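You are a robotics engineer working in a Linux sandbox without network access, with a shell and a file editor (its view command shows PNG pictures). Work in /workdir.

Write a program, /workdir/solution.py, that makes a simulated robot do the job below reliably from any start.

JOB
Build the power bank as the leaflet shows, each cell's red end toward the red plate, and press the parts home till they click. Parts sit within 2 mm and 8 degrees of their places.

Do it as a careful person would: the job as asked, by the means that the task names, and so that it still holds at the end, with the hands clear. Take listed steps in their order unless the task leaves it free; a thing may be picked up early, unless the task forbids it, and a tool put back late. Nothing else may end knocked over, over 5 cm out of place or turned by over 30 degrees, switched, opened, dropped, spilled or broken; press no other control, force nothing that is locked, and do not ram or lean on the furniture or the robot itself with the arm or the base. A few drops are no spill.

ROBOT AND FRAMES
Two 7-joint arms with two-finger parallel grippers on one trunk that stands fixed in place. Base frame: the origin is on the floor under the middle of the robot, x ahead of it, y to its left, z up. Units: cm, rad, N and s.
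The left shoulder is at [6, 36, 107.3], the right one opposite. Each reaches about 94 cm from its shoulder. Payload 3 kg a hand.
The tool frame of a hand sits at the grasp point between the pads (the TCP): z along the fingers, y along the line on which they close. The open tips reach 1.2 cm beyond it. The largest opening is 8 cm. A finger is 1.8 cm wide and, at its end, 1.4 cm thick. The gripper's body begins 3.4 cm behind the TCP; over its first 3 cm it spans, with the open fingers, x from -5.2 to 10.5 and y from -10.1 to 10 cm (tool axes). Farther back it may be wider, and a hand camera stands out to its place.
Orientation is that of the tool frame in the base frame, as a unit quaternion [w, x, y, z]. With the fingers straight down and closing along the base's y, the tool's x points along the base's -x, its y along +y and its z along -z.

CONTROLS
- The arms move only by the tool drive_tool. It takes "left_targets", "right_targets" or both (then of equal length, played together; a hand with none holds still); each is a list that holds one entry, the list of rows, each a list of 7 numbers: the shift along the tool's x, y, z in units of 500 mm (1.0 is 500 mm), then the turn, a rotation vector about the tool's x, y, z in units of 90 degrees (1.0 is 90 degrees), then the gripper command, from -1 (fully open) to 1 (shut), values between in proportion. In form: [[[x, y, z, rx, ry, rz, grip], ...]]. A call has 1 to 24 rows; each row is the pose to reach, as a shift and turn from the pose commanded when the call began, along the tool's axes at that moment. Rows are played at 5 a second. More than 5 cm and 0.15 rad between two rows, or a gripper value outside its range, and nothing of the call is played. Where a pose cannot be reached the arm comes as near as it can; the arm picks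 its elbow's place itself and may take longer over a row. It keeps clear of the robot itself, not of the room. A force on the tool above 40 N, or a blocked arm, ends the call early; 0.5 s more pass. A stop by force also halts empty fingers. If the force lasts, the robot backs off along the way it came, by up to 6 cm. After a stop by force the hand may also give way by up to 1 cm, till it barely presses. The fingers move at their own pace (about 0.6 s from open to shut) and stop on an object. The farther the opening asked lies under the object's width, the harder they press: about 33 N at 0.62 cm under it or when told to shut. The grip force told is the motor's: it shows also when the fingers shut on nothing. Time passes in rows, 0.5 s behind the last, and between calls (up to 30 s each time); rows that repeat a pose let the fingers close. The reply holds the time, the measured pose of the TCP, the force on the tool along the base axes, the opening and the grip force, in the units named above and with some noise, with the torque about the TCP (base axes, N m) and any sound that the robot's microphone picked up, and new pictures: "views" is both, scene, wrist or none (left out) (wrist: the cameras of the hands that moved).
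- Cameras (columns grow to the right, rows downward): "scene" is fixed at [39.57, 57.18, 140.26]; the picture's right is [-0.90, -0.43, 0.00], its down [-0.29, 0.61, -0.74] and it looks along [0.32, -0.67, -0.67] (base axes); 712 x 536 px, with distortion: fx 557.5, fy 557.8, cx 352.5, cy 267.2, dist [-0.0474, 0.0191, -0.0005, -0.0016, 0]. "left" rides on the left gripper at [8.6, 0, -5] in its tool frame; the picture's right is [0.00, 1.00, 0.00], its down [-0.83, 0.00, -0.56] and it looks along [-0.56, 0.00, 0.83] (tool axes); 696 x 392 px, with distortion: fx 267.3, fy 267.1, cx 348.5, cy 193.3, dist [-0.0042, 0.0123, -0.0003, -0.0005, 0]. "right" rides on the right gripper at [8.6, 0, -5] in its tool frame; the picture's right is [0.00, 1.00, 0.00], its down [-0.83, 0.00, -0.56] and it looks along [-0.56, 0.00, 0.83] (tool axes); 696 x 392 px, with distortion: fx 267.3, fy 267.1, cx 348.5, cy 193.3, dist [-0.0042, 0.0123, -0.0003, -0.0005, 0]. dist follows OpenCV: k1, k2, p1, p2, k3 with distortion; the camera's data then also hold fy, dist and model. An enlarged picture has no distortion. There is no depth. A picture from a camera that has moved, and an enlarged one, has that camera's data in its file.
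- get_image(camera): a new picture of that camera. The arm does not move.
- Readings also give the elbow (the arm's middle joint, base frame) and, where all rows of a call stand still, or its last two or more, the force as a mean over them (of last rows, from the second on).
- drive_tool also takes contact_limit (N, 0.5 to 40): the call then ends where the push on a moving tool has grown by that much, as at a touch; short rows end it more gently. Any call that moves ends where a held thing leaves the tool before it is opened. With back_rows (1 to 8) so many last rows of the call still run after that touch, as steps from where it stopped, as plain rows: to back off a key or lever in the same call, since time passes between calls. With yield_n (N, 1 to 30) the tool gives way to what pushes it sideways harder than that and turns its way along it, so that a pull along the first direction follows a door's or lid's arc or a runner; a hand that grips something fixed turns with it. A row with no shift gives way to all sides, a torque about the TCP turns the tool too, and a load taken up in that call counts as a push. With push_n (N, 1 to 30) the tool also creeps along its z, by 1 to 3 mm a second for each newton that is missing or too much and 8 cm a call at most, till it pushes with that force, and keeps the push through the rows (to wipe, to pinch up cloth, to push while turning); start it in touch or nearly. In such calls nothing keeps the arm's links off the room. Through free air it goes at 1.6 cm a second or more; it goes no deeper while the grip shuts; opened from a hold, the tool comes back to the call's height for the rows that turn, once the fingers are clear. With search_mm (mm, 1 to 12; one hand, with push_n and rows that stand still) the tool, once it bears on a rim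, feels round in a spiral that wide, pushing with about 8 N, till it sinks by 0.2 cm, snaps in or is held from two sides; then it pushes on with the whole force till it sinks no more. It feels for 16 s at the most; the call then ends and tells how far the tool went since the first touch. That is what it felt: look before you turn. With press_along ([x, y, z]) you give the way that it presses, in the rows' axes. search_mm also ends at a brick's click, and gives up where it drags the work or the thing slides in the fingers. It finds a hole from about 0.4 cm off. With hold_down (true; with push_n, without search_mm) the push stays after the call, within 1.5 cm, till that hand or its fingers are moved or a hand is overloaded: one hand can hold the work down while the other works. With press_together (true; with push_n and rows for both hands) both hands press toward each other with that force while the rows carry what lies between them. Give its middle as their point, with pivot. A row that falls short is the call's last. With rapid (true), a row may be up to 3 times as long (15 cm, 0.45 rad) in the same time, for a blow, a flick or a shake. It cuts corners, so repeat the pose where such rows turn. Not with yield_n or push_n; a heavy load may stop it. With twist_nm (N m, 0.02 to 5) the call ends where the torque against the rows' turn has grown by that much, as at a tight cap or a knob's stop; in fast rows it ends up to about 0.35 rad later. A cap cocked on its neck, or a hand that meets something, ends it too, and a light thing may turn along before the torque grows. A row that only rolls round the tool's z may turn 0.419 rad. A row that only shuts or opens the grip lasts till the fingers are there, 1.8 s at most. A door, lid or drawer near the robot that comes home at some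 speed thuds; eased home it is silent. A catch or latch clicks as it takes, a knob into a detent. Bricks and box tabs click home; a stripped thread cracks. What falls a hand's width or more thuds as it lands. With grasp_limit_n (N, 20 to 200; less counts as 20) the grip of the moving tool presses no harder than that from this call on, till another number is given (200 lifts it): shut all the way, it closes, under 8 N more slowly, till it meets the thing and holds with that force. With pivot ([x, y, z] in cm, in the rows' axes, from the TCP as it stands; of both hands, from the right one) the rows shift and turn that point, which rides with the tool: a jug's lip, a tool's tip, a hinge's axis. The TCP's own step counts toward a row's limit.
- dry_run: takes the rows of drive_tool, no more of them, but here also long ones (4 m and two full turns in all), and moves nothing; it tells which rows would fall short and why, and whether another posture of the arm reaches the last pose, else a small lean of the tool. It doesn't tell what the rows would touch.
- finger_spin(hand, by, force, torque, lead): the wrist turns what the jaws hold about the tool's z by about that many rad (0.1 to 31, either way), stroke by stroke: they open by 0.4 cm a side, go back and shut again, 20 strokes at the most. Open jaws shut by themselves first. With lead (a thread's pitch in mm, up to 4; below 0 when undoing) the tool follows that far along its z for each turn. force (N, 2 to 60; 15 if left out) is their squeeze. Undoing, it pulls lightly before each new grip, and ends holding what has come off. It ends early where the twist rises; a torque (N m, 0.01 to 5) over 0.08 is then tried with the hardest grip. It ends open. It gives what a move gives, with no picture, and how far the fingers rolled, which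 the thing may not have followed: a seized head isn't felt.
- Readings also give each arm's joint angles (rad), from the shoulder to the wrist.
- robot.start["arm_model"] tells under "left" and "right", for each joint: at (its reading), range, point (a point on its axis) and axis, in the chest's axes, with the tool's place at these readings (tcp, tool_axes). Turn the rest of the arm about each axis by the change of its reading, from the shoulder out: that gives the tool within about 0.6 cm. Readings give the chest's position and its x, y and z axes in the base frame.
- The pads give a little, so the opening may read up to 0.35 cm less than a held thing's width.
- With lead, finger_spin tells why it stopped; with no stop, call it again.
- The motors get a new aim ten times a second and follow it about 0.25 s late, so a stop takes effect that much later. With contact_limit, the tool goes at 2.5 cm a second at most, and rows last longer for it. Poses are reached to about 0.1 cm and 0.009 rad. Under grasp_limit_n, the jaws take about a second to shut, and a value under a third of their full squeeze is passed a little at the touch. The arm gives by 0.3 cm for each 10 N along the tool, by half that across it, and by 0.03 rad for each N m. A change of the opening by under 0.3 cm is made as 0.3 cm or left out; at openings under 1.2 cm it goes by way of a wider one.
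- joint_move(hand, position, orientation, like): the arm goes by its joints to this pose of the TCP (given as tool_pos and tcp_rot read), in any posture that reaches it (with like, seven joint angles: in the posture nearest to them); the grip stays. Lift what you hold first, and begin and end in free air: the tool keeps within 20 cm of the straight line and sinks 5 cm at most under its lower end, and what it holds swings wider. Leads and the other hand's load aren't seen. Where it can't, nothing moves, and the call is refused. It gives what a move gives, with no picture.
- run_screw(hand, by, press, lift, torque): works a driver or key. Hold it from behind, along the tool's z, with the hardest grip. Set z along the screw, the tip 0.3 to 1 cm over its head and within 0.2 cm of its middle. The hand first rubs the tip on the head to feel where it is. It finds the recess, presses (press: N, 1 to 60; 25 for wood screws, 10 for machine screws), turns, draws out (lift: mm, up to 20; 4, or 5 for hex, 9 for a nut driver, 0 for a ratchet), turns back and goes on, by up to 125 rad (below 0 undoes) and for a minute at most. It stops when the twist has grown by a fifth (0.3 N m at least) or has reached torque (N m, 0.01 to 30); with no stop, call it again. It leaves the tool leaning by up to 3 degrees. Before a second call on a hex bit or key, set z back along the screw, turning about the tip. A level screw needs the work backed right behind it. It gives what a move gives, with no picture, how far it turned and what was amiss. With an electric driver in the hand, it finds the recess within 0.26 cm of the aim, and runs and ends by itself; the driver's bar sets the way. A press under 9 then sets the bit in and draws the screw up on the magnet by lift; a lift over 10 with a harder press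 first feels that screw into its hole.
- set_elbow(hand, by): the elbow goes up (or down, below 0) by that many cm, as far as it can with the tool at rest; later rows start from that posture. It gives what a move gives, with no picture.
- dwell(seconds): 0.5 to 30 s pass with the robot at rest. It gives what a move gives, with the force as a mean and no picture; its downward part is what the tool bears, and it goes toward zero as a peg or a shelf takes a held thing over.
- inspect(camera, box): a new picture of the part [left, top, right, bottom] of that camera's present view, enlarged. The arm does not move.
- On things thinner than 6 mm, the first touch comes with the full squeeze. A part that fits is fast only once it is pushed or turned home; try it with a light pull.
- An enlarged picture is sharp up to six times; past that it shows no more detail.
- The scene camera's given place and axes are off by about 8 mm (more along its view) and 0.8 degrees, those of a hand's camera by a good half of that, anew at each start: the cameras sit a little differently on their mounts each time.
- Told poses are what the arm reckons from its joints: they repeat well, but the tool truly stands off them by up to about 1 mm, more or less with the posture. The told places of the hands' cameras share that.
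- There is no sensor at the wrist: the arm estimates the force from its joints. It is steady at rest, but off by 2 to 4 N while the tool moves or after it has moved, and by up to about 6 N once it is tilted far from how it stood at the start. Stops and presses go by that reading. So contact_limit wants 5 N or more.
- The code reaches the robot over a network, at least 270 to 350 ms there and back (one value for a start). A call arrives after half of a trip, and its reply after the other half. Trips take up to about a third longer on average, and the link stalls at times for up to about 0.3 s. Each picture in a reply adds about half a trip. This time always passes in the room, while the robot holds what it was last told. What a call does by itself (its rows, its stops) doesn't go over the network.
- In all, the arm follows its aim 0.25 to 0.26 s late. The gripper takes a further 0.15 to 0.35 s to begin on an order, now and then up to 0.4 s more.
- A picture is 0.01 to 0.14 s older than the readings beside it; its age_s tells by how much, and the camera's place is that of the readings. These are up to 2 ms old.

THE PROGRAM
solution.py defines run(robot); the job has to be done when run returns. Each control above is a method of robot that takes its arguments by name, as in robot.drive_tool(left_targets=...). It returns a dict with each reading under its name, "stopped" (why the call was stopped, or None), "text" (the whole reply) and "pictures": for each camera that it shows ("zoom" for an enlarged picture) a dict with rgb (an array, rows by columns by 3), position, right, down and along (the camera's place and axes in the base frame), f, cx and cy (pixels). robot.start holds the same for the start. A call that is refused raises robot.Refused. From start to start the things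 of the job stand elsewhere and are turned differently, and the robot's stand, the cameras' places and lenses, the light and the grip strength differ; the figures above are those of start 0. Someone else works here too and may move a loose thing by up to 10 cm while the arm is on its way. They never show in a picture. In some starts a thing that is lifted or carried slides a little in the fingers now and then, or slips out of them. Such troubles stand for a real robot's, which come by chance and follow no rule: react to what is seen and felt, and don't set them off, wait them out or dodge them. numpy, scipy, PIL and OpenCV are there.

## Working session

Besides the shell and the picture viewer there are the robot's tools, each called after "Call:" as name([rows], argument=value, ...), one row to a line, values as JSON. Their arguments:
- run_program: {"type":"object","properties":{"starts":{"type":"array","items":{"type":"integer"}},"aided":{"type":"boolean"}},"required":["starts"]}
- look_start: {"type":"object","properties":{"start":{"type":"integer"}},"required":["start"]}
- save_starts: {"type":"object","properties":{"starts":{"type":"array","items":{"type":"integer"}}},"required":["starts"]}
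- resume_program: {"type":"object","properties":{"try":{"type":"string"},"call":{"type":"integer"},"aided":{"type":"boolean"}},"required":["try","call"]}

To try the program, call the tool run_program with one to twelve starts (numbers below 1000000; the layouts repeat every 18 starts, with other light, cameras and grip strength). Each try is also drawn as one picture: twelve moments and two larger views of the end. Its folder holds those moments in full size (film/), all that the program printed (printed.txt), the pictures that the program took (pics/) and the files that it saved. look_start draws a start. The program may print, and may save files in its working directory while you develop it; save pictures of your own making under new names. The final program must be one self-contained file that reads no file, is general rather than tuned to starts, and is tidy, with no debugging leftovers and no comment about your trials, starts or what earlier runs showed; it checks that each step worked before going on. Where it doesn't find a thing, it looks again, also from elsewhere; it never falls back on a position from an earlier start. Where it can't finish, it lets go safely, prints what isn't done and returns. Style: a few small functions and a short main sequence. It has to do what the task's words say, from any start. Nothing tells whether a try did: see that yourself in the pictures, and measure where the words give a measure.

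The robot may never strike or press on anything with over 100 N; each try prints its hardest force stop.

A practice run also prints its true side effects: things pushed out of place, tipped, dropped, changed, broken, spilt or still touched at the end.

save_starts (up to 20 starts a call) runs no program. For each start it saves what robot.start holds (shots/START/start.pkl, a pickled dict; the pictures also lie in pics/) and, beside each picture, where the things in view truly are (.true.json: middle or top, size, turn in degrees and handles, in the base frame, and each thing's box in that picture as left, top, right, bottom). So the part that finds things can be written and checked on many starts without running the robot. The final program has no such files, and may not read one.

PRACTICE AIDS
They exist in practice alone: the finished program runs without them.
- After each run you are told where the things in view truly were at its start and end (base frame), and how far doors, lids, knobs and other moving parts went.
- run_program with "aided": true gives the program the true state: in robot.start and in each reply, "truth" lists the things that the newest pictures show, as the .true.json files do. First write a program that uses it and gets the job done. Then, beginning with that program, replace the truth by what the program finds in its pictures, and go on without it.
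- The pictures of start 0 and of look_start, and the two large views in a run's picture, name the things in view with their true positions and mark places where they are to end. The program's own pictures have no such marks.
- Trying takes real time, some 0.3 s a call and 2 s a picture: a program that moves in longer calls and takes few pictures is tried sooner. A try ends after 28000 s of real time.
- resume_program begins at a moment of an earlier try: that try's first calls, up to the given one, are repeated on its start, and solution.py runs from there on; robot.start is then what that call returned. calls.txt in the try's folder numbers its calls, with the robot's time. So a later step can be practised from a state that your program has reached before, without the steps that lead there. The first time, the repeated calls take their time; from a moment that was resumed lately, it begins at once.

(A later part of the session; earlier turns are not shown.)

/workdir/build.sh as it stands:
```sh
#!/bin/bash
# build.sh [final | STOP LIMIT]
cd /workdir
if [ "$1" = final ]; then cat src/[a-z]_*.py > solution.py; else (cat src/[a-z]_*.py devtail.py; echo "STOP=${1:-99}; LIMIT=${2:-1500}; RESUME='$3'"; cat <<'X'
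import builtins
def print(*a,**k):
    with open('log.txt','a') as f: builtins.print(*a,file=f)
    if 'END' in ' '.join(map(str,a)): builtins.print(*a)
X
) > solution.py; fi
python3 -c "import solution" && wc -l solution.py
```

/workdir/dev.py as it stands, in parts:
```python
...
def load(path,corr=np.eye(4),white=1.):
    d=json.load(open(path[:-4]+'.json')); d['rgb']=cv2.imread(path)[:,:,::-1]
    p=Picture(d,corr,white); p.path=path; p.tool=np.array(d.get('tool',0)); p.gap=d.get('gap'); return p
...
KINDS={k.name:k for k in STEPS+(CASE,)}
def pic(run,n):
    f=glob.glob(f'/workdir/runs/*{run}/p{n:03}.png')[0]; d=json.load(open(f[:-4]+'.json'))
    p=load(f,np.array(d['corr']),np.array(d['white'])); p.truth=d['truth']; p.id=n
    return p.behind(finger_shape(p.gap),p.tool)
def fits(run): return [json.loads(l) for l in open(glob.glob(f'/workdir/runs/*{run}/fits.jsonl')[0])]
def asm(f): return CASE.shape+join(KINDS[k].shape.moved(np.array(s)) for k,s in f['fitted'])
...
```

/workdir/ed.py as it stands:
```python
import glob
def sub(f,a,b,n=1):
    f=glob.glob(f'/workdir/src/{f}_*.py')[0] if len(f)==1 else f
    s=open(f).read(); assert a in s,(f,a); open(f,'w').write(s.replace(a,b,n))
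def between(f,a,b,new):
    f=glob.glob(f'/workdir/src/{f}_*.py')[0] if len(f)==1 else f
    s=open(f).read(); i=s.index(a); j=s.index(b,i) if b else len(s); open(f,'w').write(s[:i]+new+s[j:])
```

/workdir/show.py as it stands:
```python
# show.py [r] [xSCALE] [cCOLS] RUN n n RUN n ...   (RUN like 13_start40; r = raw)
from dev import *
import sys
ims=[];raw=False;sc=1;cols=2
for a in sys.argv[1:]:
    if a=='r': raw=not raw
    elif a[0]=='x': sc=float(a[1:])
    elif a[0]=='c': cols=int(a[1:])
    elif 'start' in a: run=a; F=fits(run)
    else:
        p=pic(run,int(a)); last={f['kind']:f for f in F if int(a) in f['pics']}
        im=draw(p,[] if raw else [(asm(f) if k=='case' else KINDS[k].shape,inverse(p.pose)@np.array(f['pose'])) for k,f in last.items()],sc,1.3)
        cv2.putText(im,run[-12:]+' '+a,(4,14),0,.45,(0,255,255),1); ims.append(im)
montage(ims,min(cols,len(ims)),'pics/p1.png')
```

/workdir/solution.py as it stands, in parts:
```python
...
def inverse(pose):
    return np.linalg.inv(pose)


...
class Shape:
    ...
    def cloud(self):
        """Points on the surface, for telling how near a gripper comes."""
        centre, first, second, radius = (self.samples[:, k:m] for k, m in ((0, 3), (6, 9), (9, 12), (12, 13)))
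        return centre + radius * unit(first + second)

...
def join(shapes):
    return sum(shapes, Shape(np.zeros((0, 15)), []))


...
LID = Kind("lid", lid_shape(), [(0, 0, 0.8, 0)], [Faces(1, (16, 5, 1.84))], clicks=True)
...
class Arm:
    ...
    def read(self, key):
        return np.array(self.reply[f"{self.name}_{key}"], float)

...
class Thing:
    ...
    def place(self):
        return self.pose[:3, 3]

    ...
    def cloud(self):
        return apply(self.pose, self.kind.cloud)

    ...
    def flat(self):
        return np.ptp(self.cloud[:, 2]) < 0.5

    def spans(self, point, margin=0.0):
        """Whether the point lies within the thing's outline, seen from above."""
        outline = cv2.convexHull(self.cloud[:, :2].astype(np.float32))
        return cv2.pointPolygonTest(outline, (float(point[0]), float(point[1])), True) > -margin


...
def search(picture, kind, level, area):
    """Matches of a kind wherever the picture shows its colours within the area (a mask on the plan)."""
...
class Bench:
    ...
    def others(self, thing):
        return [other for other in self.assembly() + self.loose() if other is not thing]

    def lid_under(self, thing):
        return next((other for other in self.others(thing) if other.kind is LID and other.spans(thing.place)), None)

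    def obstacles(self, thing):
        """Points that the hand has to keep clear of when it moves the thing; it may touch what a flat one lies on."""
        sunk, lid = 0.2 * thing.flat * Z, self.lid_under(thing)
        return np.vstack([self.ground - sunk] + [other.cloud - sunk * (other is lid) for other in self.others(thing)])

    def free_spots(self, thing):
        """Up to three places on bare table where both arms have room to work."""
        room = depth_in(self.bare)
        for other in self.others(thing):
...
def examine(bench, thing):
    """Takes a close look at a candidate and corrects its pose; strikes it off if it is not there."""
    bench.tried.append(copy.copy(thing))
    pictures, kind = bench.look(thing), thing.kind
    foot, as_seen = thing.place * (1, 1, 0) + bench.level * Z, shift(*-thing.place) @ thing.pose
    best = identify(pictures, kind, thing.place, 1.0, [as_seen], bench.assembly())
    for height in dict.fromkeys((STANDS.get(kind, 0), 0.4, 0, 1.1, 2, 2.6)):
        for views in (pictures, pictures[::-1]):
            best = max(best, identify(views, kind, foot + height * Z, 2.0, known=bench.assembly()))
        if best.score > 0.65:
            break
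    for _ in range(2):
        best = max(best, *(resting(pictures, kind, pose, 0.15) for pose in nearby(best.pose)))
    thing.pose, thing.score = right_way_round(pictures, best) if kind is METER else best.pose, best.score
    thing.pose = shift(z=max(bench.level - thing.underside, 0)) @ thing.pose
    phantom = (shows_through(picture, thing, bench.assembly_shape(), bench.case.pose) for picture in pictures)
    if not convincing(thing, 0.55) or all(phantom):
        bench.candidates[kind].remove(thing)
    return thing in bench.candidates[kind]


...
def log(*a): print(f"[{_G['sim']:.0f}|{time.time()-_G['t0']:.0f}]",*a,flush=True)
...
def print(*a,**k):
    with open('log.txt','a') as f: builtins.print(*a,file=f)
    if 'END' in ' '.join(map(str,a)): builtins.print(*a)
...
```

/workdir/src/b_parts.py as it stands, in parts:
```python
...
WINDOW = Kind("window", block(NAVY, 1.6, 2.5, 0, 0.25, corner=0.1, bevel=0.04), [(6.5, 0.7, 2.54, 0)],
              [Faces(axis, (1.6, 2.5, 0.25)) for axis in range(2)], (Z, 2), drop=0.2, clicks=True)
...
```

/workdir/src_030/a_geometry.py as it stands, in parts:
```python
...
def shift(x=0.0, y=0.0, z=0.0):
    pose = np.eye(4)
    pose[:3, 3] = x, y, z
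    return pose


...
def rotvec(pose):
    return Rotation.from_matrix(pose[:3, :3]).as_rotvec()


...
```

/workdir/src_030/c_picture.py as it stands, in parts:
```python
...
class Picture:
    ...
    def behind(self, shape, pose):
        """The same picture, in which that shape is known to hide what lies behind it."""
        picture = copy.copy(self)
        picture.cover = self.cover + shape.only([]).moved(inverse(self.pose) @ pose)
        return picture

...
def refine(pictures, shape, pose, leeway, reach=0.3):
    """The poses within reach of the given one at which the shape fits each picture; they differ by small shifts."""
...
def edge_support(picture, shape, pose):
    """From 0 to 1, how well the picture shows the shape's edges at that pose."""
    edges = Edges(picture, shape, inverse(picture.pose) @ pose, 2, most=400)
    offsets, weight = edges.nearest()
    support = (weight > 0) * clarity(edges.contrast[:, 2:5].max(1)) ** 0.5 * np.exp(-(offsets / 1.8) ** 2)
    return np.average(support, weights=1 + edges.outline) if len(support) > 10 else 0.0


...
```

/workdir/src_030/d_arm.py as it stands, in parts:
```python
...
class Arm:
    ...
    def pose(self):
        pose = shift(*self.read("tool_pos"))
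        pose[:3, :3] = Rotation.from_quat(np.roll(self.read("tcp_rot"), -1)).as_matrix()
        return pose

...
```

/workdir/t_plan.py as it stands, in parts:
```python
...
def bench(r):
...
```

```bash
cd /workdir && tail -12 solution.py | cut -c1-160; grep -v "track case" runs/032_start146/log.txt | cut -c1-190 | sed 's/  */ /g'
```

```text
import builtins
def print(*a,**k):
    with open('log.txt','a') as f: builtins.print(*a,file=f)
    if 'END' in ' '.join(map(str,a)): builtins.print(*a)
_ins=insert
_PERT={'button':[shift(0.3,0.1),shift(-0.1,-0.35)],'window':[shift(0,-0.3),turn(0.2*Z)@shift(0.12,0),shift(0.3,0.1),shift(-0.15,0.25)@turn(-0.1*Z)]}
def insert(bench,move):
    q=_PERT.get(move.thing.kind.name)
    if q:
        C=bench.case.pose; P=q.pop(0); R=shift(*move.goal[:3,3])@shift(*-C[:3,3])@C
        move.goal=R@P@inverse(R)@move.goal; log('PERTURB',P[:2,3])
    return _ins(bench,move)
[0|2] PART button 15 call 647
[1577|14] examine(0.80) up=[ 0.01 -0. 1. ] button p[136, 137] s=0.81 dw=[ 0.1 0.02 -0.24] r=[-0.1 -0.3 -0.2] 
[1577|19] plan button at [ 73.36 -22.22 75.93] right cost=7.4 w=1.2 g=[-0. -0. 1.14] pitch=[-0. 0.] drop=0.1 goal=[59.7 6.27 77.57] up=1.00 (5.4s)
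[1592|26] pick button p[138] s=0.68 dw=[0.01 0. 0.02] r=[-0.1 0. -0. ] 
[1597|29] feel <genexpr> #655 from [ 0.03 -0.01 1.78] end [-0.02 0.02 0.01] r=[ 0.2 0.4 -0.1] F=[-2.9 0. 0.9] gap=1.78
[1602|33] PERTURB [0.3 0.1]
[1609|42] held button p[139] s=0.63 dw=[0.01 0.05 0.01] r=[-0.1 0.1 0. ] 
[1615|52] held button p[140] s=0.56 dw=[0.04 0. 0. ] r=[-0.1 0.1 0. ] 
[1622|65] feel lower #665 from [ 0.02 -0. 0.26] end [ 0.03 -0.02 0.07] r=[-0.3 -0. -0.2] F=[-1.4 0.3 -0.2] gap=1.07
[1634|79] seated button p[141, 142] s=0.97 dw=[0.01 0. 0.11] r=[-1.2 -0.8 -0.2] 
[1647|85] feel press_home #673 from [-0. -0.03 1.52] end [0.05 0.03 0.07] r=[ 0.3 0.2 -0. ] F=[-1.7 -0.3 -0.7] gap=0.0
[1650|88] feel press_home #674 from [0.05 0.03 1.27] end [-0. 0.01 0.84] r=[-0.3 -0.3 -0. ] F=[-0.5 0.3 0.5] gap=0.0
[1654|96] REPLY 676 None {'heard': 'snap'} []
[1655|99] press #677 F=[8.4, 13.2, 0.3] moved [-0.07 -0.03 -0.07]
[1664|108] seated button p[143, 144] s=0.95 dw=[-0.01 0.05 0.01] r=[-1.4 -0.9 0. ] 
[1664|108] PART window 16 call 682
[1676|121] examine(0.59) up=[ 0.01 -0.02 1. ] window p[145, 146] s=0.69 dw=[ 0.15 0.02 -0.19] r=[-0.9 -0.4 -0.4] 
[1676|122] plan window at [ 72.72 -16.69 75.92] right cost=5.8 w=1.6 g=[-0. -0. 1.15] pitch=[-1. 0.] drop=0.2 goal=[57.32 5.68 77.53] up=1.00 (1.1s)
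[1688|127] pick window p[147] s=0.69 dw=[ 0.01 -0.01 0.03] r=[-0.5 0.1 0.5] 
[1694|130] feel <genexpr> #690 from [ 0.04 -0.06 1.76] end [0.01 0.07 0.06] r=[ 0.3 -0.2 -0.1] F=[-0.6 -0.7 -0.6] gap=2.18
[1702|136] PERTURB [ 0. -0.3]
[1708|144] held window p[148] s=0.35 dw=[ 0.04 -0.05 0. ] r=[-0.2 0.6 0.8] 
[1715|154] held window p[149] s=0.28 dw=[-0. 0.03 0. ] r=[-0.4 0.3 0.1] 
[1728|172] feel lower #704 from [0.03 0.07 0.37] end [-0.05 -0.03 0.02] r=[ 0. -0.2 0.4] F=[-1.6 0.7 1. ] gap=1.48
[1746|195] seated window p[150, 151] s=0.61 dw=[-0.01 -0.03 0.07] r=[-0.4 -1.4 -0.6] 
[1755|200] feel press_home #715 from [0.03 0.01 1.54] end [0.04 0.05 0.01] r=[ 0.1 -0.2 -0.5] F=[-1.2 0. 0.3] gap=0.0
[1758|203] feel press_home #716 from [0.04 0.05 1.21] end [0. 0.06 0.81] r=[-0.4 -0.1 0.2] F=[-1. 0. 0.9] gap=0.0
[1760|206] REPLY 717 None {'heard': 'snap'} []
[1762|208] press #718 F=[7.9, -0.3] moved [-0.05 -0.05 -0.04]
[1771|218] seated window p[152, 153] s=0.72 dw=[0. 0. 0.01] r=[-0.9 -0.9 -0.8] 
[1781|222] unwind right [ 0.32 -0.9 -0.62 2.72 -0.51 1.25 0.07] [-0.38 -0.74 0.01 2.76 -0. 1.11 -0.38]
[1781|222] END fitted 17 MB 249
```

```bash
cd /workdir && grep -E "^(66[3-8]|674|70[2-9]|716) " runs/032_start146/q.txt | sed 's/\] \[/]|[/g' | awk -F'|' '{split($1,a," "); print a[1],$3,$4}'; grep "track case" runs/032_start146/log.txt | cut -c1-120 | sed 's/  */ /g'; python3 show.py r x0.55 c4 32_start146 139 140 141 142 148 149 150 151
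```

```text
664 [59.62, 6.41, 79.02] [0.002, -0.589, 0.808, -0.003] 1619.5
665 [59.63, 6.39, 78.83] [-0.001, -0.593, 0.805, -0.003] 1621.5
666 [59.63, 6.41, 78.83] [-0.002, -0.593, 0.805, -0.007] 1623.8
667 [59.61, 6.4, 81.84] [-0.002, -0.593, 0.805, -0.007] 1625.7
668 [59.85, 5.42, 86.01] [0.001, -0.699, 0.715, 0.0] 1629.6
674 [59.53, 6.33, 79.05] [0.003, 0.787, -0.616, -0.002] 1649.8
702 [57.68, 5.71, 79.15] [-0.004, -0.117, 0.993, 0.008] 1723.8
703 [57.67, 5.83, 79.14] [-0.009, -0.117, 0.993, 0.007] 1725.7
704 [57.59, 5.73, 78.79] [-0.004, -0.112, 0.994, 0.007] 1727.7
705 [57.6, 5.73, 78.79] [-0.009, -0.117, 0.993, 0.007] 1729.6
706 [57.67, 5.76, 78.73] [-0.004, -0.117, 0.993, 0.008] 1731.5
707 [57.66, 5.77, 78.73] [-0.003, -0.112, 0.994, 0.004] 1733.4
708 [57.66, 5.77, 78.77] [-0.003, -0.112, 0.994, 0.004] 1735.5
709 [57.67, 5.76, 81.81] [-0.003, -0.112, 0.994, 0.004] 1737.3
716 [57.69, 5.73, 78.94] [0.003, 0.783, -0.623, -0.001] 1758.1
[1609|43] track case p[139] s=0.81 dw=[ 0.1 -0.1 -0.02] r=[-0.1 0.2 -0.5] 
[1615|54] track case p[140] s=0.80 dw=[ 0.03 0.02 -0. ] r=[ 0.1 0. -0. ] 
[1634|77] track case p[141] s=0.79 dw=[-0.06 0.07 0.03] r=[ 0.1 -0.1 1.1] 
[1634|79] track case p[142] s=0.88 dw=[-0.11 0.07 -0.01] r=[0.1 0.2 0.2] 
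[1664|106] track case p[143] s=0.65 dw=[ 0.12 -0.12 0.01] r=[-0.1 -0.1 0.4] 
[1664|108] track case p[144] s=0.75 dw=[-0.17 0.03 0. ] r=[ 0.1 -0.2 -0.1] 
[1708|146] track case p[148] s=0.71 dw=[ 0.02 0.03 -0.04] r=[-0.1 0.1 -0.1] 
[1715|158] track case p[149] s=0.53 dw=[-0. 0.01 0.03] r=[-0.1 -0. 0.1] 
[1746|193] track case p[150] s=0.71 dw=[ 0.12 -0.01 0.02] r=[ 0. 0.1 -0.9] 
[1746|195] track case p[151] s=0.75 dw=[ 0.13 -0.07 0.01] r=[-0.1 -0. 0. ] 
[1771|216] track case p[152] s=0.79 dw=[-0.1 -0.01 -0. ] r=[-0.1 0. -0.2] 
[1771|218] track case p[153] s=0.81 dw=[-0.05 0.05 -0.02] r=[0.1 0. 0.4] 
```

View /workdir/pics/p1.png

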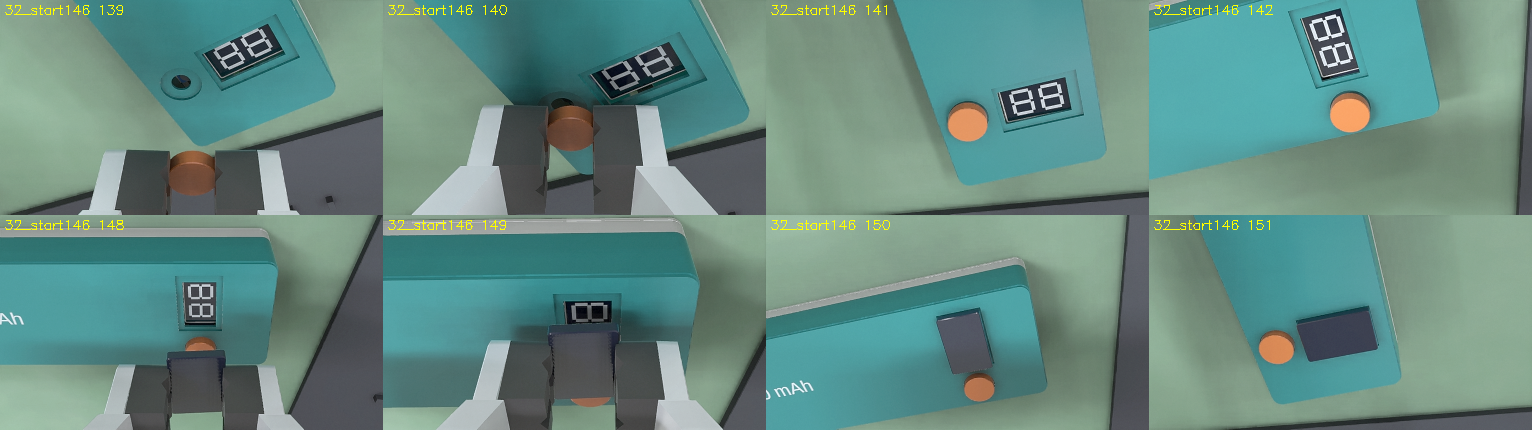

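```bash
cd /workdir && cat > t_z.py <<'EOF'
from dev import *
import re
for d in sorted(glob.glob('runs/029_*')+glob.glob('runs/030_*')):
    run=d.split('/')[1]; F=[f for f in fits(run) if f['tag'] in('track','seated')]
    zs=[]
    for a,b,c in zip(F,F[1:],F[2:]):
        if c['tag']=='seated' and a['tag']==b['tag']=='track' and c['pics']==a['pics']+b['pics']:
            r=[];p=[]
            for f in (a,b):
                j=json.load(open(f'{d}/p{f["pics"][0]:03}.json')); loc=inverse(np.array(b['pose']))@np.array(c['before'])[:,3]
                q=(np.array(f['pose'])@loc)[:3]; v=q-np.array(j['position']); r.append(v/v[2]); p.append(q)
            lev=float(re.search(r'level (\S+)',open(d+'/log.txt').read())[1]); z0=lev+.4+loc[2]
            p=[q+v*(z0-q[2]) for q,v in zip(p,r)]; dr=(r[0]-r[1])[:2]
            zs.append((np.round(j['corr'][0][3],3),-((p[0]-p[1])[:2]@dr)/(dr@dr)))
    L=open(d+'/log.txt').read().split('\n'); part=None; t={}
    for i,l in enumerate(L):
        if 'PART' in l: part=l.split()[2]
        if 'feel press_home' in l and 'feel press_home' in L[i-1]: t.setdefault(part,[]).append(float(re.search(r'end \[(.*?)\]',l)[1].split()[2])-.7)
    tr=[x['centre'][2]-.4-lev for x in json.load(open(f'{d}/p015.json'))['truth'] if 'case' in x['name']]
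    print(run[-3:],' '.join(f"n{len(z)} {np.median(z):+.2f}~{np.std(z):.2f}" for k in sorted({k for k,_ in zs}) for z in [[v for kk,v in zs if kk==k]]).ljust(32),'touch',' '.join(f"{k[:3]}{np.mean(t.get(k,9)):+.2f}" for k in('cradle','minus','cell','lid','button','window')),'true',np.round(tr,2))
EOF
python3 t_z.py
```

```text
130 n18 +0.02~0.02 n4 +0.00~0.01     touch cra+0.05 min+0.06 cel+0.01 lid+0.10 but+0.21 win+9.00 true [-0.01]
136 n9 -0.05~0.03 n15 -0.03~0.02     touch cra+0.03 min+0.07 cel+0.02 lid+0.08 but+0.22 win+0.23 true [0.02]
137 n11 +0.01~0.02 n13 -0.05~0.02    touch cra+0.00 min+0.07 cel+0.01 lid+0.07 but+0.17 win+9.00 true [-0.01]
138 n7 -0.05~0.02 n17 -0.08~0.03     touch cra-0.01 min+0.03 cel-0.03 lid+0.06 but+0.19 win+9.00 true [-0.04]
139 n10 -0.14~0.04 n15 +0.01~0.02    touch cra-0.01 min+0.02 cel-0.02 lid+0.09 but+0.16 win+0.20 true [0.01]
140 n4 -0.01~0.01 n20 +0.02~0.01     touch cra+0.02 min+0.07 cel-0.00 lid+0.08 but+0.15 win+9.00 true [0.02]
141 n12 +0.01~0.01 n12 -0.13~0.03    touch cra+0.01 min+0.04 cel+0.01 lid+0.06 but+0.21 win+0.17 true [-0.05]
143 n10 -0.04~0.02 n14 -0.04~0.02    touch cra-0.01 min+0.02 cel-0.02 lid+0.11 but+0.18 win+0.22 true [-0.05]
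144 n23 -0.05~0.02 n1 -0.04~0.00     touch cra+0.02 min+0.07 cel+0.03 lid+0.13 but+0.24 win+0.22 true []
145 n8 +0.01~0.01 n17 -0.05~0.03     touch cra+0.07 min+0.01 cel+0.04 lid+0.10 but+0.26 win+9.00 true []
146 n12 -0.13~0.02 n14 -0.20~0.04    touch cra-0.02 min+0.06 cel-0.04 lid+0.01 but+0.12 win+0.11 true []
147 n15 -0.07~0.02 n9 -0.07~0.04     touch cra+0.02 min+0.03 cel+0.00 lid+0.05 but+0.14 win+0.15 true []
148 n14 +0.04~0.02 n10 -0.02~0.03    touch cra-0.01 min+0.04 cel-0.00 lid+0.09 but+0.18 win+0.14 true []
149 n15 +0.00~0.03 n9 -0.03~0.02     touch cra+0.01 min+0.02 cel-0.01 lid+0.09 but+0.18 win+0.24 true []
150 n11 +0.05~0.02 n13 -0.01~0.02    touch cra+0.02 min+0.07 cel+0.02 lid+0.14 but+0.20 win+0.23 true []
151 n7 -0.10~0.03 n17 -0.17~0.02     touch cra+0.02 min+0.09 cel-0.03 lid+0.06 but+0.17 win+0.17 true []
```

```bash
cd /workdir && cat > t_z2.py <<'EOF'
from dev import *
run='32_start146'; F=fits(run)
for n in (139,140,142,143,144,148,149,150,151):
    p=pic(run,n); f=[f for f in F if f['tag']=='track' and n in f['pics']][0]; S=asm(f); P=np.array(f['pose'])
    for h in F:
        if h['tag']=='held' and n in h['pics']: p=p.behind(KINDS[h['kind']].shape,np.array(h['pose']))
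    w=lambda P:(P@WINDOW.seats[0])[:3,3].round(2)
    ray=w(P)-p.pose[:3,3]; ray/=ray[2]
    R=[refine([p],S,shift(*ray*z)@P,(.5,.5,.5,.005,.005,.03),.2)[0] for z in(-.3,-.15,0,.15)]; Q=max(R,key=lambda Q:edge_support(p,S,Q))
    print(n,'ray',ray[:2].round(2),'used',w(P),f"{edge_support(p,S,P):.2f}",'free',w(Q),f"{edge_support(p,S,Q):.2f}")
for n in (15,139): 
    c=np.array(json.load(open(glob.glob(f'runs/030_start146/p{n:03}.json')[0]))['corr']); print(c[:3,3],np.degrees(rotvec(c)))
EOF
python3 t_z2.py; python3 show.py x1.0 c2 32_start146 148 149
```

```text
139 ray [-0.1  -0.73] used [57.71  5.7  77.48] 0.81 free [57.72  5.76 77.39] 0.93
140 ray [-0.13 -0.98] used [57.74  5.72 77.48] 0.80 free [57.75  5.77 77.43] 0.89
142 ray [-0.47  0.07] used [57.4   5.79 77.49] 0.82 free [57.44  5.79 77.42] 0.83
143 ray [ 0.11 -0.6 ] used [57.47  5.65 77.51] 0.61 free [57.45  5.72 77.39] 0.75
144 ray [-0.48  0.08] used [57.32  5.68 77.53] 0.70 free [57.4   5.7  77.38] 0.78
148 ray [-0.81 -0.16] used [57.35  5.71 77.48] 0.71 free [57.38  5.72 77.41] 0.74
149 ray [-1.06 -0.22] used [57.33  5.72 77.51] 0.53 free [57.38  5.75 77.43] 0.59
150 ray [-0.65  0.03] used [57.57  5.74 77.49] 0.67 free [57.6   5.75 77.42] 0.68
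151 ray [-0.05 -0.65] used [57.69  5.67 77.5 ] 0.68 free [57.68  5.75 77.39] 0.79
[ 0.456  0.556 -0.417] [-0.119  0.017 -0.287]
[ 0.456  0.556 -0.417] [-0.119  0.017 -0.287]
```

View /workdir/pics/p1.png

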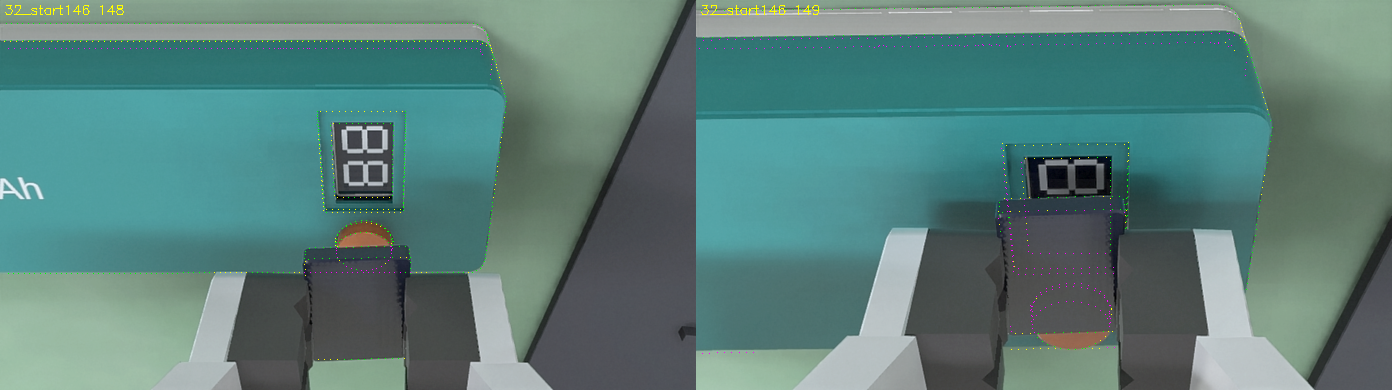

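```bash
cd /workdir && python3 - <<'EOF'
from dev import *
for run,ns in (('032_start146',range(139,154)),('030_start146',range(132,164))):
    F=fits(run); Q={int(l.split()[0]):l for l in open(f'runs/{run}/q.txt')}
    for f in F:
        n=f['pics'][0]
        if f['tag']=='track' and n in ns:
            j=json.load(open(f'runs/{run}/p{n:03}.json')); l=Q[max(k for k in Q if k<=j['call'])]
            w=(np.array(f['pose'])@WINDOW.seats[0])[:3,3]; r=w-j['position']
            print(n,l.split()[2][0],(r/r[2])[:2].round(1),w.round(2),np.array(f['pose'])[:2,3].round(2),'q3',l.split('[')[1].split(',')[2],'held' if j['gap']<7 else '')
    print()
EOF
```

```text
139 r [-0.1 -0.8] [57.71  5.7  77.48] [59.8 -0.5] q3  0.003 held
140 r [-0.1 -1.1] [57.74  5.72 77.48] [59.83 -0.48] q3  -0.005 held
141 r [ 0.2 -0.7] [57.53  5.72 77.52] [59.75 -0.44] q3  0.04 
142 r [-0.5  0. ] [57.4   5.79 77.49] [59.64 -0.36] q3  -0.25 
143 r [ 0.1 -0.6] [57.47  5.65 77.51] [59.75 -0.48] q3  0.068 
144 r [-0.5  0. ] [57.32  5.68 77.53] [59.59 -0.45] q3  -0.232 
148 r [-0.9 -0.2] [57.35  5.71 77.48] [59.61 -0.43] q3  -0.173 held
149 r [-1.2 -0.3] [57.33  5.72 77.51] [59.6  -0.42] q3  -0.157 held
150 r [-0.7 -0. ] [57.57  5.74 77.49] [59.73 -0.44] q3  -0.222 
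151 r [-0.  -0.7] [57.69  5.67 77.5 ] [59.86 -0.51] q3  0.058 
152 r [ 0.  -0.7] [57.62  5.67 77.5 ] [59.76 -0.52] q3  0.052 
153 r [-0.7 -0. ] [57.53  5.7  77.48] [59.72 -0.47] q3  -0.241 

132 r [ 0.1 -1.1] [57.75  5.81 77.56] [59.88 -0.37] q3  -0.077 
133 r [-0.6 -0.3] [57.58  5.81 77.55] [59.73 -0.36] q3  -0.332 
134 r [ 0.1 -1.1] [57.78  5.81 77.54] [59.91 -0.37] q3  -0.037 
135 r [-0.6 -0.3] [57.56  5.78 77.52] [59.7 -0.4] q3  -0.291 
139 r [-0.1 -0.8] [57.72  5.68 77.48] [59.81 -0.52] q3  -0.019 held
140 r [-0.1 -1.2] [57.72  5.67 77.49] [59.79 -0.54] q3  -0.014 held
141 r [ 0.2 -0.7] [57.76  5.72 77.52] [59.87 -0.47] q3  0.047 
142 r [-0.5  0. ] [57.6   5.8  77.51] [59.73 -0.39] q3  -0.241 
145 r [ 0.1 -0.7] [57.79  5.71 77.51] [59.94 -0.47] q3  0.033 
146 r [-0.5  0. ] [57.62  5.8  77.49] [59.74 -0.39] q3  -0.229 
150 r [-0.  -0.9] [57.72  5.71 77.48] [59.82 -0.49] q3  0.0 held
151 r [-0.1 -1.1] [57.71  5.71 77.48] [59.8  -0.49] q3  -0.005 held
152 r [ 0.1 -0.7] [57.76  5.61 77.51] [59.92 -0.57] q3  0.066 
153 r [-0.5  0. ] [57.57  5.7  77.49] [59.71 -0.49] q3  -0.232 
154 r [ 0.1 -0.7] [57.71  5.58 77.51] [59.89 -0.59] q3  0.084 
155 r [-0.5  0. ] [57.55  5.67 77.49] [59.7  -0.52] q3  -0.215 
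159 r [-0.9 -0.2] [57.55  5.65 77.49] [59.72 -0.52] q3  -0.169 held
160 r [-1.3 -0.3] [57.53  5.64 77.52] [59.69 -0.53] q3  -0.148 held
161 r [-0.7 -0. ] [57.36  5.6  77.48] [59.63 -0.53] q3  -0.213 
162 r [ 0.  -0.7] [57.46  5.57 77.49] [59.73 -0.57] q3  0.056 
163 r [ 0.  -0.7] [57.44  5.54 77.5 ] [59.73 -0.59] q3  0.075 
```

```bash
cd /workdir && sed -i "s/^_PERT=.*/_PERT={'button':[shift(-0.45,0.15),shift(0.1,-0.55)],'window':[shift(-0.1,0.35),turn(0.25*Z)@shift(-0.15,0),shift(-0.4,-0.3),shift(0.55,0.2)@turn(-0.1*Z)]}/" pert.py && ./build.sh 99 2500 /workdir/runs/030_start146/b645.pkl; cat pert.py >> solution.py
```

```text
1736 solution.py
```

Call:
resume_program(try="030_start146", call=645)

```text
start 146: the program ran to its end; ended at 2420 s after 354 calls; force stops 0; side effects: none; picture: runs/033_start146/film.png
truly, at the start (base frame, cm): power bank case middle [59.7, -0.3, 75.1], turned 103.0 degrees; minus plate middle [68.5, 24.0, 76.1], turned -84.0 degrees; plus plate middle [68.9, 19.8, 76.1], turned -84.0 degrees; minus plate middle [69.3, 15.7, 76.1], turned -84.0 degrees; cell cradle middle [77.4, -3.0, 75.3], turned -75.0 degrees; lithium cell middle [49.3, 33.1, 75.7], turned 72.0 degrees; lithium cell middle [61.2, 31.9, 75.7], turned -41.0 degrees; cell cradle middle [51.5, 1.8, 75.3], turned 6.0 degrees; lithium cell middle [60.7, 24.6, 76.1], turned -25.0 degrees; lithium cell middle [47.9, 9.0, 75.9], turned 63.0 degrees; control board middle [60.1, -18.9, 76.4], turned -83.0 degrees; cell clamp middle [77.2, 7.6, 75.3], turned 21.0 degrees; cell clamp middle [70.4, -0.5, 75.3], turned -147.0 degrees; charge meter middle [67.5, -6.1, 75.4], turned 13.0 degrees; switch block middle [79.0, -23.6, 75.2], turned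 -165.0 degrees; power bank lid middle [49.4, -13.9, 75.7], turned -75.0 degrees
truly, at the end (base frame, cm): power bank case middle [59.9, -0.7, 75.1], turned 103.0 degrees; charge meter middle [57.9, 5.5, 76.2], turned 104.0 degrees; power bank lid middle [59.9, -0.7, 76.5], turned 103.0 degrees; meter window middle [57.8, 5.4, 77.4], turned 103.0 degrees; button cap middle [59.9, 5.9, 77.5], turned 45.0 degrees; small phone battery middle [68.3, 52.4, 76.1], turned -84.0 degrees
[2420|890] END fitted 17 MB 422
```

```bash
cd /workdir && grep -v "track case\|held \|press_home\|unwind\|genexpr\| pick [bw]" runs/033_start146/log.txt | sed 's/^\[[0-9|]*\]//; s/  */ /g; s/0\././g; s/ goal=.*//; s/up=\[[^]]*\] //; s/from \[[^]]*\] //; s/at \[[^]]*\] //' | cut -c1-110
```

```text
 PART button 15 call 647
 examine(.80) button p[136, 137] s=.86 dw=[ .07 -.02 -.18] r=[-.3 -.4 -.6] 
 plan button right cost=7.4 w=1.2 g=[-. -. 1.14] pitch=[-. .] drop=.1
 PERTURB [-.45 .15]
 feel lower #666 end [-.03 .06 .08] r=[ .1 .4 -.1] F=[-1. . .2] gap=1.07
 OFFSET inf p[142]
 examine(.86) button p[143, 144] s=.89 dw=[-.12 -.61 .03] r=[-2.2 -1.2 -.1] 
 plan button right cost=12.0 w=1.2 g=[ .15 -.26 1.2 ] pitch=[-2. .] drop=.1
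 feel pick #681 end [ .05 -.01 .45] r=[-. .3 -. ] F=[-.5 . .7] gap=1.81
 PERTURB [ .1 -.55]
 feel lower #689 end [ .03 .01 -.03] r=[ .2 -.1 .1] F=[-.9 .6 -.5] gap=1.04
 OFFSET inf p[149]
 examine(.89) button p[150, 151] s=.88 dw=[ .55 .19 -.01] r=[-9.3 -1.7 -.6] 
 plan button right cost=21.0 w=1.2 g=[ . -.04 1.32] pitch=[ 6. 15.] drop=.1
 feel lower #715 end [-.04 .04 -.01] r=[ .1 .2 -.1] F=[-2.3 -.4 . ] gap=1.07
 seated button p[155, 156] s=.97 dw=[-.02 .02 .09] r=[-1.3 -.8 .3] 
 REPLY 726 None {'heard': 'snap'} []
 press #727 F=[6.9, 13.7, .4] moved [-.08 -.01 -.09]
 seated button p[157, 158] s=.96 dw=[-.01 .01 .05] r=[-1.4 -.8 . ] 
 PART window 16 call 732
 examine(.59) window p[159, 160] s=.70 dw=[ .14 .02 -.19] r=[-1. -.2 -.4] 
 plan window right cost=5.8 w=1.6 g=[-. -. 1.15] pitch=[-1. .] drop=.2
 PERTURB [-.1 .35]
 feel lower #749 end [-.1 .01 -.01] r=[ .1 . -. ] F=[-1.4 . .3] gap=1.48
 seated window p[164, 165] s=.51 dw=[ .02 .05 -.25] r=[-.4 -1.3 .3] 
 OFFSET .25 p[165]
 examine(.70) window p[166, 167] s=.76 dw=[-.36 -.23 -.01] r=[-1. -2.3 -1.1] 
 plan window none (.9s)
 plan window none (1.0s)
 plan window none (1.0s)
Trying again: there is no room to take the window
 SURVEY p 171 level 74.89 case [59.77 -.42 75.29] lid | cell | cradle .32@82,-2 | board .34@76,43 | clamp | mi
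 PART window 16 call 787
 examine(.68) window p[172, 173] s=.55 dw=[-.37 .75 1.5 ] r=[-.6 .1 .4] 
 plan window left cost=12.6 w=1.6 g=[-. -. 1.21] pitch=[-1. .] drop=.2
 feel pick #797 end [-. -.03 .48] r=[ .1 -.4 -.3] F=[1.5 2. 3. ] gap=2.18
 PERTURB [-.15 -.04]
 feel lower #805 end [ . .03 -.01] r=[-.1 .1 -.1] F=[1.7 1.3 1.8] gap=1.48
 seated window p[177, 178] s=.66 dw=[-.02 -.01 .08] r=[-.9 .6 14.4] 
 OFFSET .21 p[178]
 examine(.55) window p[179, 180] s=.68 dw=[ .08 -.12 .09] r=[-1.3 .7 14.8] 
 seated window p[181, 182] s=.67 dw=[-.02 -.01 .08] r=[-.9 .7 14.5] 
 OFFSET .21 p[182]
 examine(.68) window p[183, 184] s=.68 dw=[-.01 .01 .04] r=[ .2 .4 -.1] 
 plan window left cost=13.0 w=1.6 g=[-. -. 1.21] pitch=[ 1. -.] drop=.2
 feel pick #829 end [-. .02 .46] r=[ .2 .3 -.2] F=[2.3 2.6 1.7] gap=2.18
 PERTURB [-.4 -.3]
 feel lower #841 end [-.02 -.05 .01] r=[ .3 -. -.3] F=[.7 2. 1.4] gap=1.48
 seated window p[188, 189] s=.35 dw=[ .19 -.06 .12] r=[-.9 -2. -.1] 
 OFFSET .24 p[189]
 examine(.68) window p[190, 191] s=.69 dw=[ .38 -.37 .09] r=[-1.2 -.3 -.7] 
 plan window left cost=11.6 w=1.6 g=[-. -. 1.21] pitch=[-1. -.] drop=.2
 feel pick #859 end [ .01 -.01 .5 ] r=[. .1 .2] F=[.4 2.7 1.7] gap=2.18
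 PERTURB [.55 .2 ]
 feel lower #868 end [ .03 -.02 .11] r=[ .1 -.1 -.3] F=[.7 .9 1.5] gap=1.48
 seated window p[195, 196] s=.37 dw=[ .04 -.03 -.22] r=[-.3 -.3 .1] 
 OFFSET .22 p[196]
 examine(.69) window p[197, 198] s=.64 dw=[-.41 .51 .09] r=[-1.4 4.2 -6.6] 
 plan window none (1.0s)
 plan window none (1.0s)
 plan window none (1.1s)
Trying again: there is no room to take the window
 SURVEY p 202 level 74.89 case [59.91 -.67 75.29] lid | cell | cradle .32@82,-2 | board .34@76,43 | clamp | mi
 PART window 16 call 904
 examine(.54) window p[203, 204] s=.43 dw=[ .28 -1.1 1.37] r=[. 2.1 .1] 
 plan window none (1.0s)
 plan window none (1.0s)
 plan window none (1.2s)
Trying again: there is no room to take the window
 SURVEY p 208 level 74.89 case [59.9 -.7 75.29] lid | cell | cradle .32@82,-2 | board .34@76,43 | clamp | minu
 PART window 16 call 933
 examine(.45) window p[209, 210] s=.63 dw=[-.56 .35 1.43] r=[ .3 -1.6 .3] 
 plan window none (1.0s)
 plan window none (1.0s)
 plan window none (1.0s)
Trying again: there is no room to take the window
 SURVEY p 214 level 74.89 case [59.92 -.55 75.29] lid | cell | cradle .32@82,-2 | board .34@76,43 | clamp | mi
 PART window 16 call 962
 examine(.46) window p[215, 216] s=.58 dw=[-.17 -.91 1.41] r=[-1. .5 .2] 
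 plan window left cost=19.4 w=1.6 g=[ . -.17 1.26] pitch=[6. 8.] drop=.2
 feel pick #972 end [ . -.04 .49] r=[-. -.2 .2] F=[.6 1.3 1.7] gap=2.15
 feel lower #981 end [-.02 -.02 .01] r=[ . -.1 -. ] F=[1. 1.4 1.1] gap=1.48
 seated window p[220, 221] s=.61 dw=[ .01 -.04 .1 ] r=[ 3.7 -2.6 1.4] 
 REPLY 991 None {'heard': 'snap'} []
 press #992 F=[9.5, 2.5] moved [-.11 .04 -.11]
 seated window p[222, 223] s=.64 dw=[-.02 -.03 .06] r=[-.1 -6.3 .3] 
 END fitted 17 MB 422
```

```bash
cd /workdir && cat > e6.py <<'EOF'
from ed import *
between('g','    def lid_under(','    def obstacles(','''    def lid_under(self, thing):
        """The lid if the thing lies on it, else None."""
        lids = [other for other in self.others(thing) if other.kind is LID]
        return next((lid for lid in lids if lid.spans(thing.place) and lid.place[2] < thing.place[2]), None)

    def floor_under(self, thing):
        """The least height at which the thing can lie."""
        lid = self.lid_under(thing)
        return lid.place[2] + LID.size[2] / 2 - 0.05 if lid else self.level

''')
sub('h','max(bench.level - thing.underside, 0)','max(bench.floor_under(thing) - thing.underside, 0)')
sub('e','np.ptp(self.cloud[:, 2]) < 0.5','np.ptp(self.cloud[:, 2]) < 0.6')
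EOF
python3 e6.py; ./build.sh 99 2500 /workdir/runs/030_start146/b645.pkl; cat pert.py >> solution.py; python3 show.py r x0.55 c4 33_start146 220 221 222 223
```

```text
1743 solution.py
```

View /workdir/pics/p1.png

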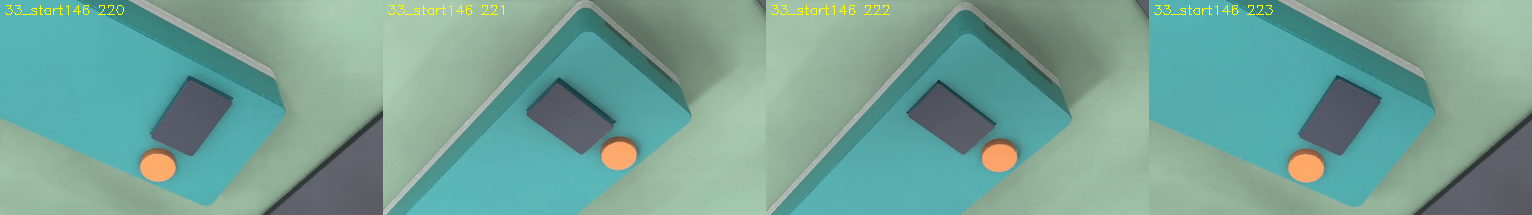

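Call:
resume_program(try="030_start146", call=645)

```text
start 146: the program ran to its end; ended at 2257 s after 258 calls; force stops 0; side effects: none; picture: runs/034_start146/film.png
truly, at the start (base frame, cm): power bank case middle [59.7, -0.3, 75.1], turned 103.0 degrees; minus plate middle [68.5, 24.0, 76.1], turned -84.0 degrees; plus plate middle [68.9, 19.8, 76.1], turned -84.0 degrees; minus plate middle [69.3, 15.7, 76.1], turned -84.0 degrees; cell cradle middle [77.4, -3.0, 75.3], turned -75.0 degrees; lithium cell middle [49.3, 33.1, 75.7], turned 72.0 degrees; lithium cell middle [61.2, 31.9, 75.7], turned -41.0 degrees; cell cradle middle [51.5, 1.8, 75.3], turned 6.0 degrees; lithium cell middle [60.7, 24.6, 76.1], turned -25.0 degrees; lithium cell middle [47.9, 9.0, 75.9], turned 63.0 degrees; control board middle [60.1, -18.9, 76.4], turned -83.0 degrees; cell clamp middle [77.2, 7.6, 75.3], turned 21.0 degrees; cell clamp middle [70.4, -0.5, 75.3], turned -147.0 degrees; charge meter middle [67.5, -6.1, 75.4], turned 13.0 degrees; switch block middle [79.0, -23.6, 75.2], turned -165.0 degrees; power bank lid middle [49.4, -13.9, 75.7], turned -75.0 degrees
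truly, at the end (base frame, cm): power bank case middle [60.0, -0.4, 75.1], turned 102.0 degrees; charge meter middle [58.1, 5.8, 76.2], turned 103.0 degrees; power bank lid middle [60.0, -0.4, 76.5], turned 102.0 degrees; meter window middle [58.0, 5.8, 77.4], turned -78.0 degrees; button cap middle [60.1, 6.2, 77.5], turned 59.0 degrees; small phone battery middle [68.3, 52.4, 76.1], turned -84.0 degrees
[2256|794] END fitted 17 MB 255
```

```bash
cd /workdir && grep -v "track case\|held \|press_home\|unwind\|genexpr\| pick [bw]\|feel lower\|examine" runs/034_start146/log.txt | sed 's/^\[[0-9|]*\]//; s/  */ /g; s/0\././g; s/ goal=.*//; s/up=\[[^]]*\] //; s/from \[[^]]*\] //; s/at \[[^]]*\] //' | cut -c1-90
```

```text
 PART button 15 call 647
 plan button right cost=7.6 w=1.2 g=[-. -. 1.14] pitch=[-3. .] drop=.1
 PERTURB [-.45 .15]
 seated button p[141, 142] s=.46 dw=[-.03 .03 -.28] r=[-2. 2.5 -.1] 
 OFFSET .28 p[142]
 plan button right cost=9.7 w=1.2 g=[-. -. 1.2] pitch=[-3. .] drop=.1
 feel pick #682 end [.03 .03 .44] r=[.4 .1 .1] F=[-1.4 -.4 .3] gap=1.78
 PERTURB [ .1 -.55]
 OFFSET inf p[149]
 plan button right cost=12.9 w=1.2 g=[ .15 -.26 1.2 ] pitch=[-7. .] drop=.1
 feel pick #708 end [-.01 .01 .52] r=[-. .2 -.1] F=[-1.5 .5 -.1] gap=1.81
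 seated button p[155, 156] s=.96 dw=[. .04 .1 ] r=[-1.3 -.6 . ] 
 REPLY 730 None {'heard': 'snap'} []
 press #731 F=[8.7, 13.5, .5] moved [-.06 -.02 -.02]
 seated button p[157, 158] s=.96 dw=[-.02 .01 .05] r=[-1.3 -.6 -.1] 
 PART window 16 call 736
 plan window right cost=5.9 w=1.6 g=[-. -. 1.15] pitch=[-1. .] drop=.2
 PERTURB [-.1 .35]
 seated window p[164, 165] s=.46 dw=[ .02 .05 -.23] r=[-. -.1 .1] 
 OFFSET .24 p[165]
 plan window right cost=15.4 w=1.6 g=[-. -. 1.21] pitch=[-1. -.] drop=.2
 feel pick #774 end [-.03 .03 .51] r=[-.1 -. .2] F=[-2.1 .1 .7] gap=2.18
 PERTURB [-.15 -.04]
 seated window p[171, 172] s=.41 dw=[-.05 .02 -. ] r=[-9. -.6 2. ] 
 press #800 F=[6.9, 15.4, 21.8, 28.7, 32.0, .9] moved [ .07 -.02 -.02]
 plan window right cost=11.7 w=1.6 g=[-. -. 1.21] pitch=[-. -.] drop=.2
 feel pick #810 end [ .01 -.01 .48] r=[-.3 -.1 .1] F=[ .2 -.3 . ] gap=2.18
 PERTURB [-.4 -.3]
 seated window p[178, 179] s=.35 dw=[-.03 .03 -.25] r=[-.5 .2 .2] 
 OFFSET .25 p[179]
 plan window right cost=21.1 w=1.6 g=[ . -.17 1.26] pitch=[7. 7.] drop=.2
 feel pick #837 end [.01 .03 .5 ] r=[ .1 -.1 -.3] F=[-1.6 1.7 .8] gap=2.18
 PERTURB [.55 .2 ]
 seated window p[185, 186] s=.44 dw=[-.03 . -.11] r=[-.1 .6 . ] 
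 press #866 F=[6.5, 15.0, 21.2, 28.0, 31.3, .2] moved [. .07 .02]
 plan window right cost=14.3 w=1.6 g=[-. -. 1.21] pitch=[-1. -.] drop=.2
 feel pick #876 end [-.02 .02 .5 ] r=[ .2 .1 -.1] F=[-.3 .9 -.2] gap=2.15
 seated window p[192, 193] s=.68 dw=[-.02 .02 .05] r=[-.6 -1.1 -.1] 
 REPLY 895 None {'heard': 'snap'} []
 press #896 F=[7.5, 14.0, -.5] moved [-.03 .02 -.06]
 seated window p[194, 195] s=.73 dw=[ . -. .] r=[-.5 -1.2 . ] 
 END fitted 17 MB 255
```

```bash
cd /workdir && cat > e7.py <<'EOF'
from ed import *
between('g','        sunk, lid = 0.2','    def free_spots(','''        sunk, on_lid = 0.2 * thing.flat * Z, self.lid_under(thing) is not None
        clouds = [other.cloud - sunk * (on_lid and other.kind is LID) for other in self.others(thing)]
        return np.vstack([self.ground - sunk] + clouds)

''')
EOF
python3 e7.py; awk 'length>120{print FILENAME":"FNR": "$0}' src/*.py; ./build.sh 99 2500 /workdir/runs/030_start146/b645.pkl; cat pert.py >> solution.py
```

```text
1744 solution.py
```

Call:
resume_program(try="030_start146", call=645)

```text
start 146: the program ran to its end; ended at 2257 s after 263 calls; force stops 0; side effects: none; picture: runs/035_start146/film.png
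truly, at the start (base frame, cm): power bank case middle [59.7, -0.3, 75.1], turned 103.0 degrees; minus plate middle [68.5, 24.0, 76.1], turned -84.0 degrees; plus plate middle [68.9, 19.8, 76.1], turned -84.0 degrees; minus plate middle [69.3, 15.7, 76.1], turned -84.0 degrees; cell cradle middle [77.4, -3.0, 75.3], turned -75.0 degrees; lithium cell middle [49.3, 33.1, 75.7], turned 72.0 degrees; lithium cell middle [61.2, 31.9, 75.7], turned -41.0 degrees; cell cradle middle [51.5, 1.8, 75.3], turned 6.0 degrees; lithium cell middle [60.7, 24.6, 76.1], turned -25.0 degrees; lithium cell middle [47.9, 9.0, 75.9], turned 63.0 degrees; control board middle [60.1, -18.9, 76.4], turned -83.0 degrees; cell clamp middle [77.2, 7.6, 75.3], turned 21.0 degrees; cell clamp middle [70.4, -0.5, 75.3], turned -147.0 degrees; charge meter middle [67.5, -6.1, 75.4], turned 13.0 degrees; switch block middle [79.0, -23.6, 75.2], turned -165.0 degrees; power bank lid middle [49.4, -13.9, 75.7], turned -75.0 degrees
truly, at the end (base frame, cm): power bank case middle [60.0, -0.2, 75.1], turned 102.0 degrees; charge meter middle [58.1, 6.0, 76.2], turned 103.0 degrees; power bank lid middle [60.0, -0.2, 76.5], turned 102.0 degrees; meter window middle [58.0, 6.0, 77.4], turned -79.0 degrees; button cap middle [60.2, 6.5, 77.5], turned 19.0 degrees; small phone battery middle [68.3, 52.4, 76.1], turned -84.0 degrees
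[2257|774] END fitted 17 MB 257
```

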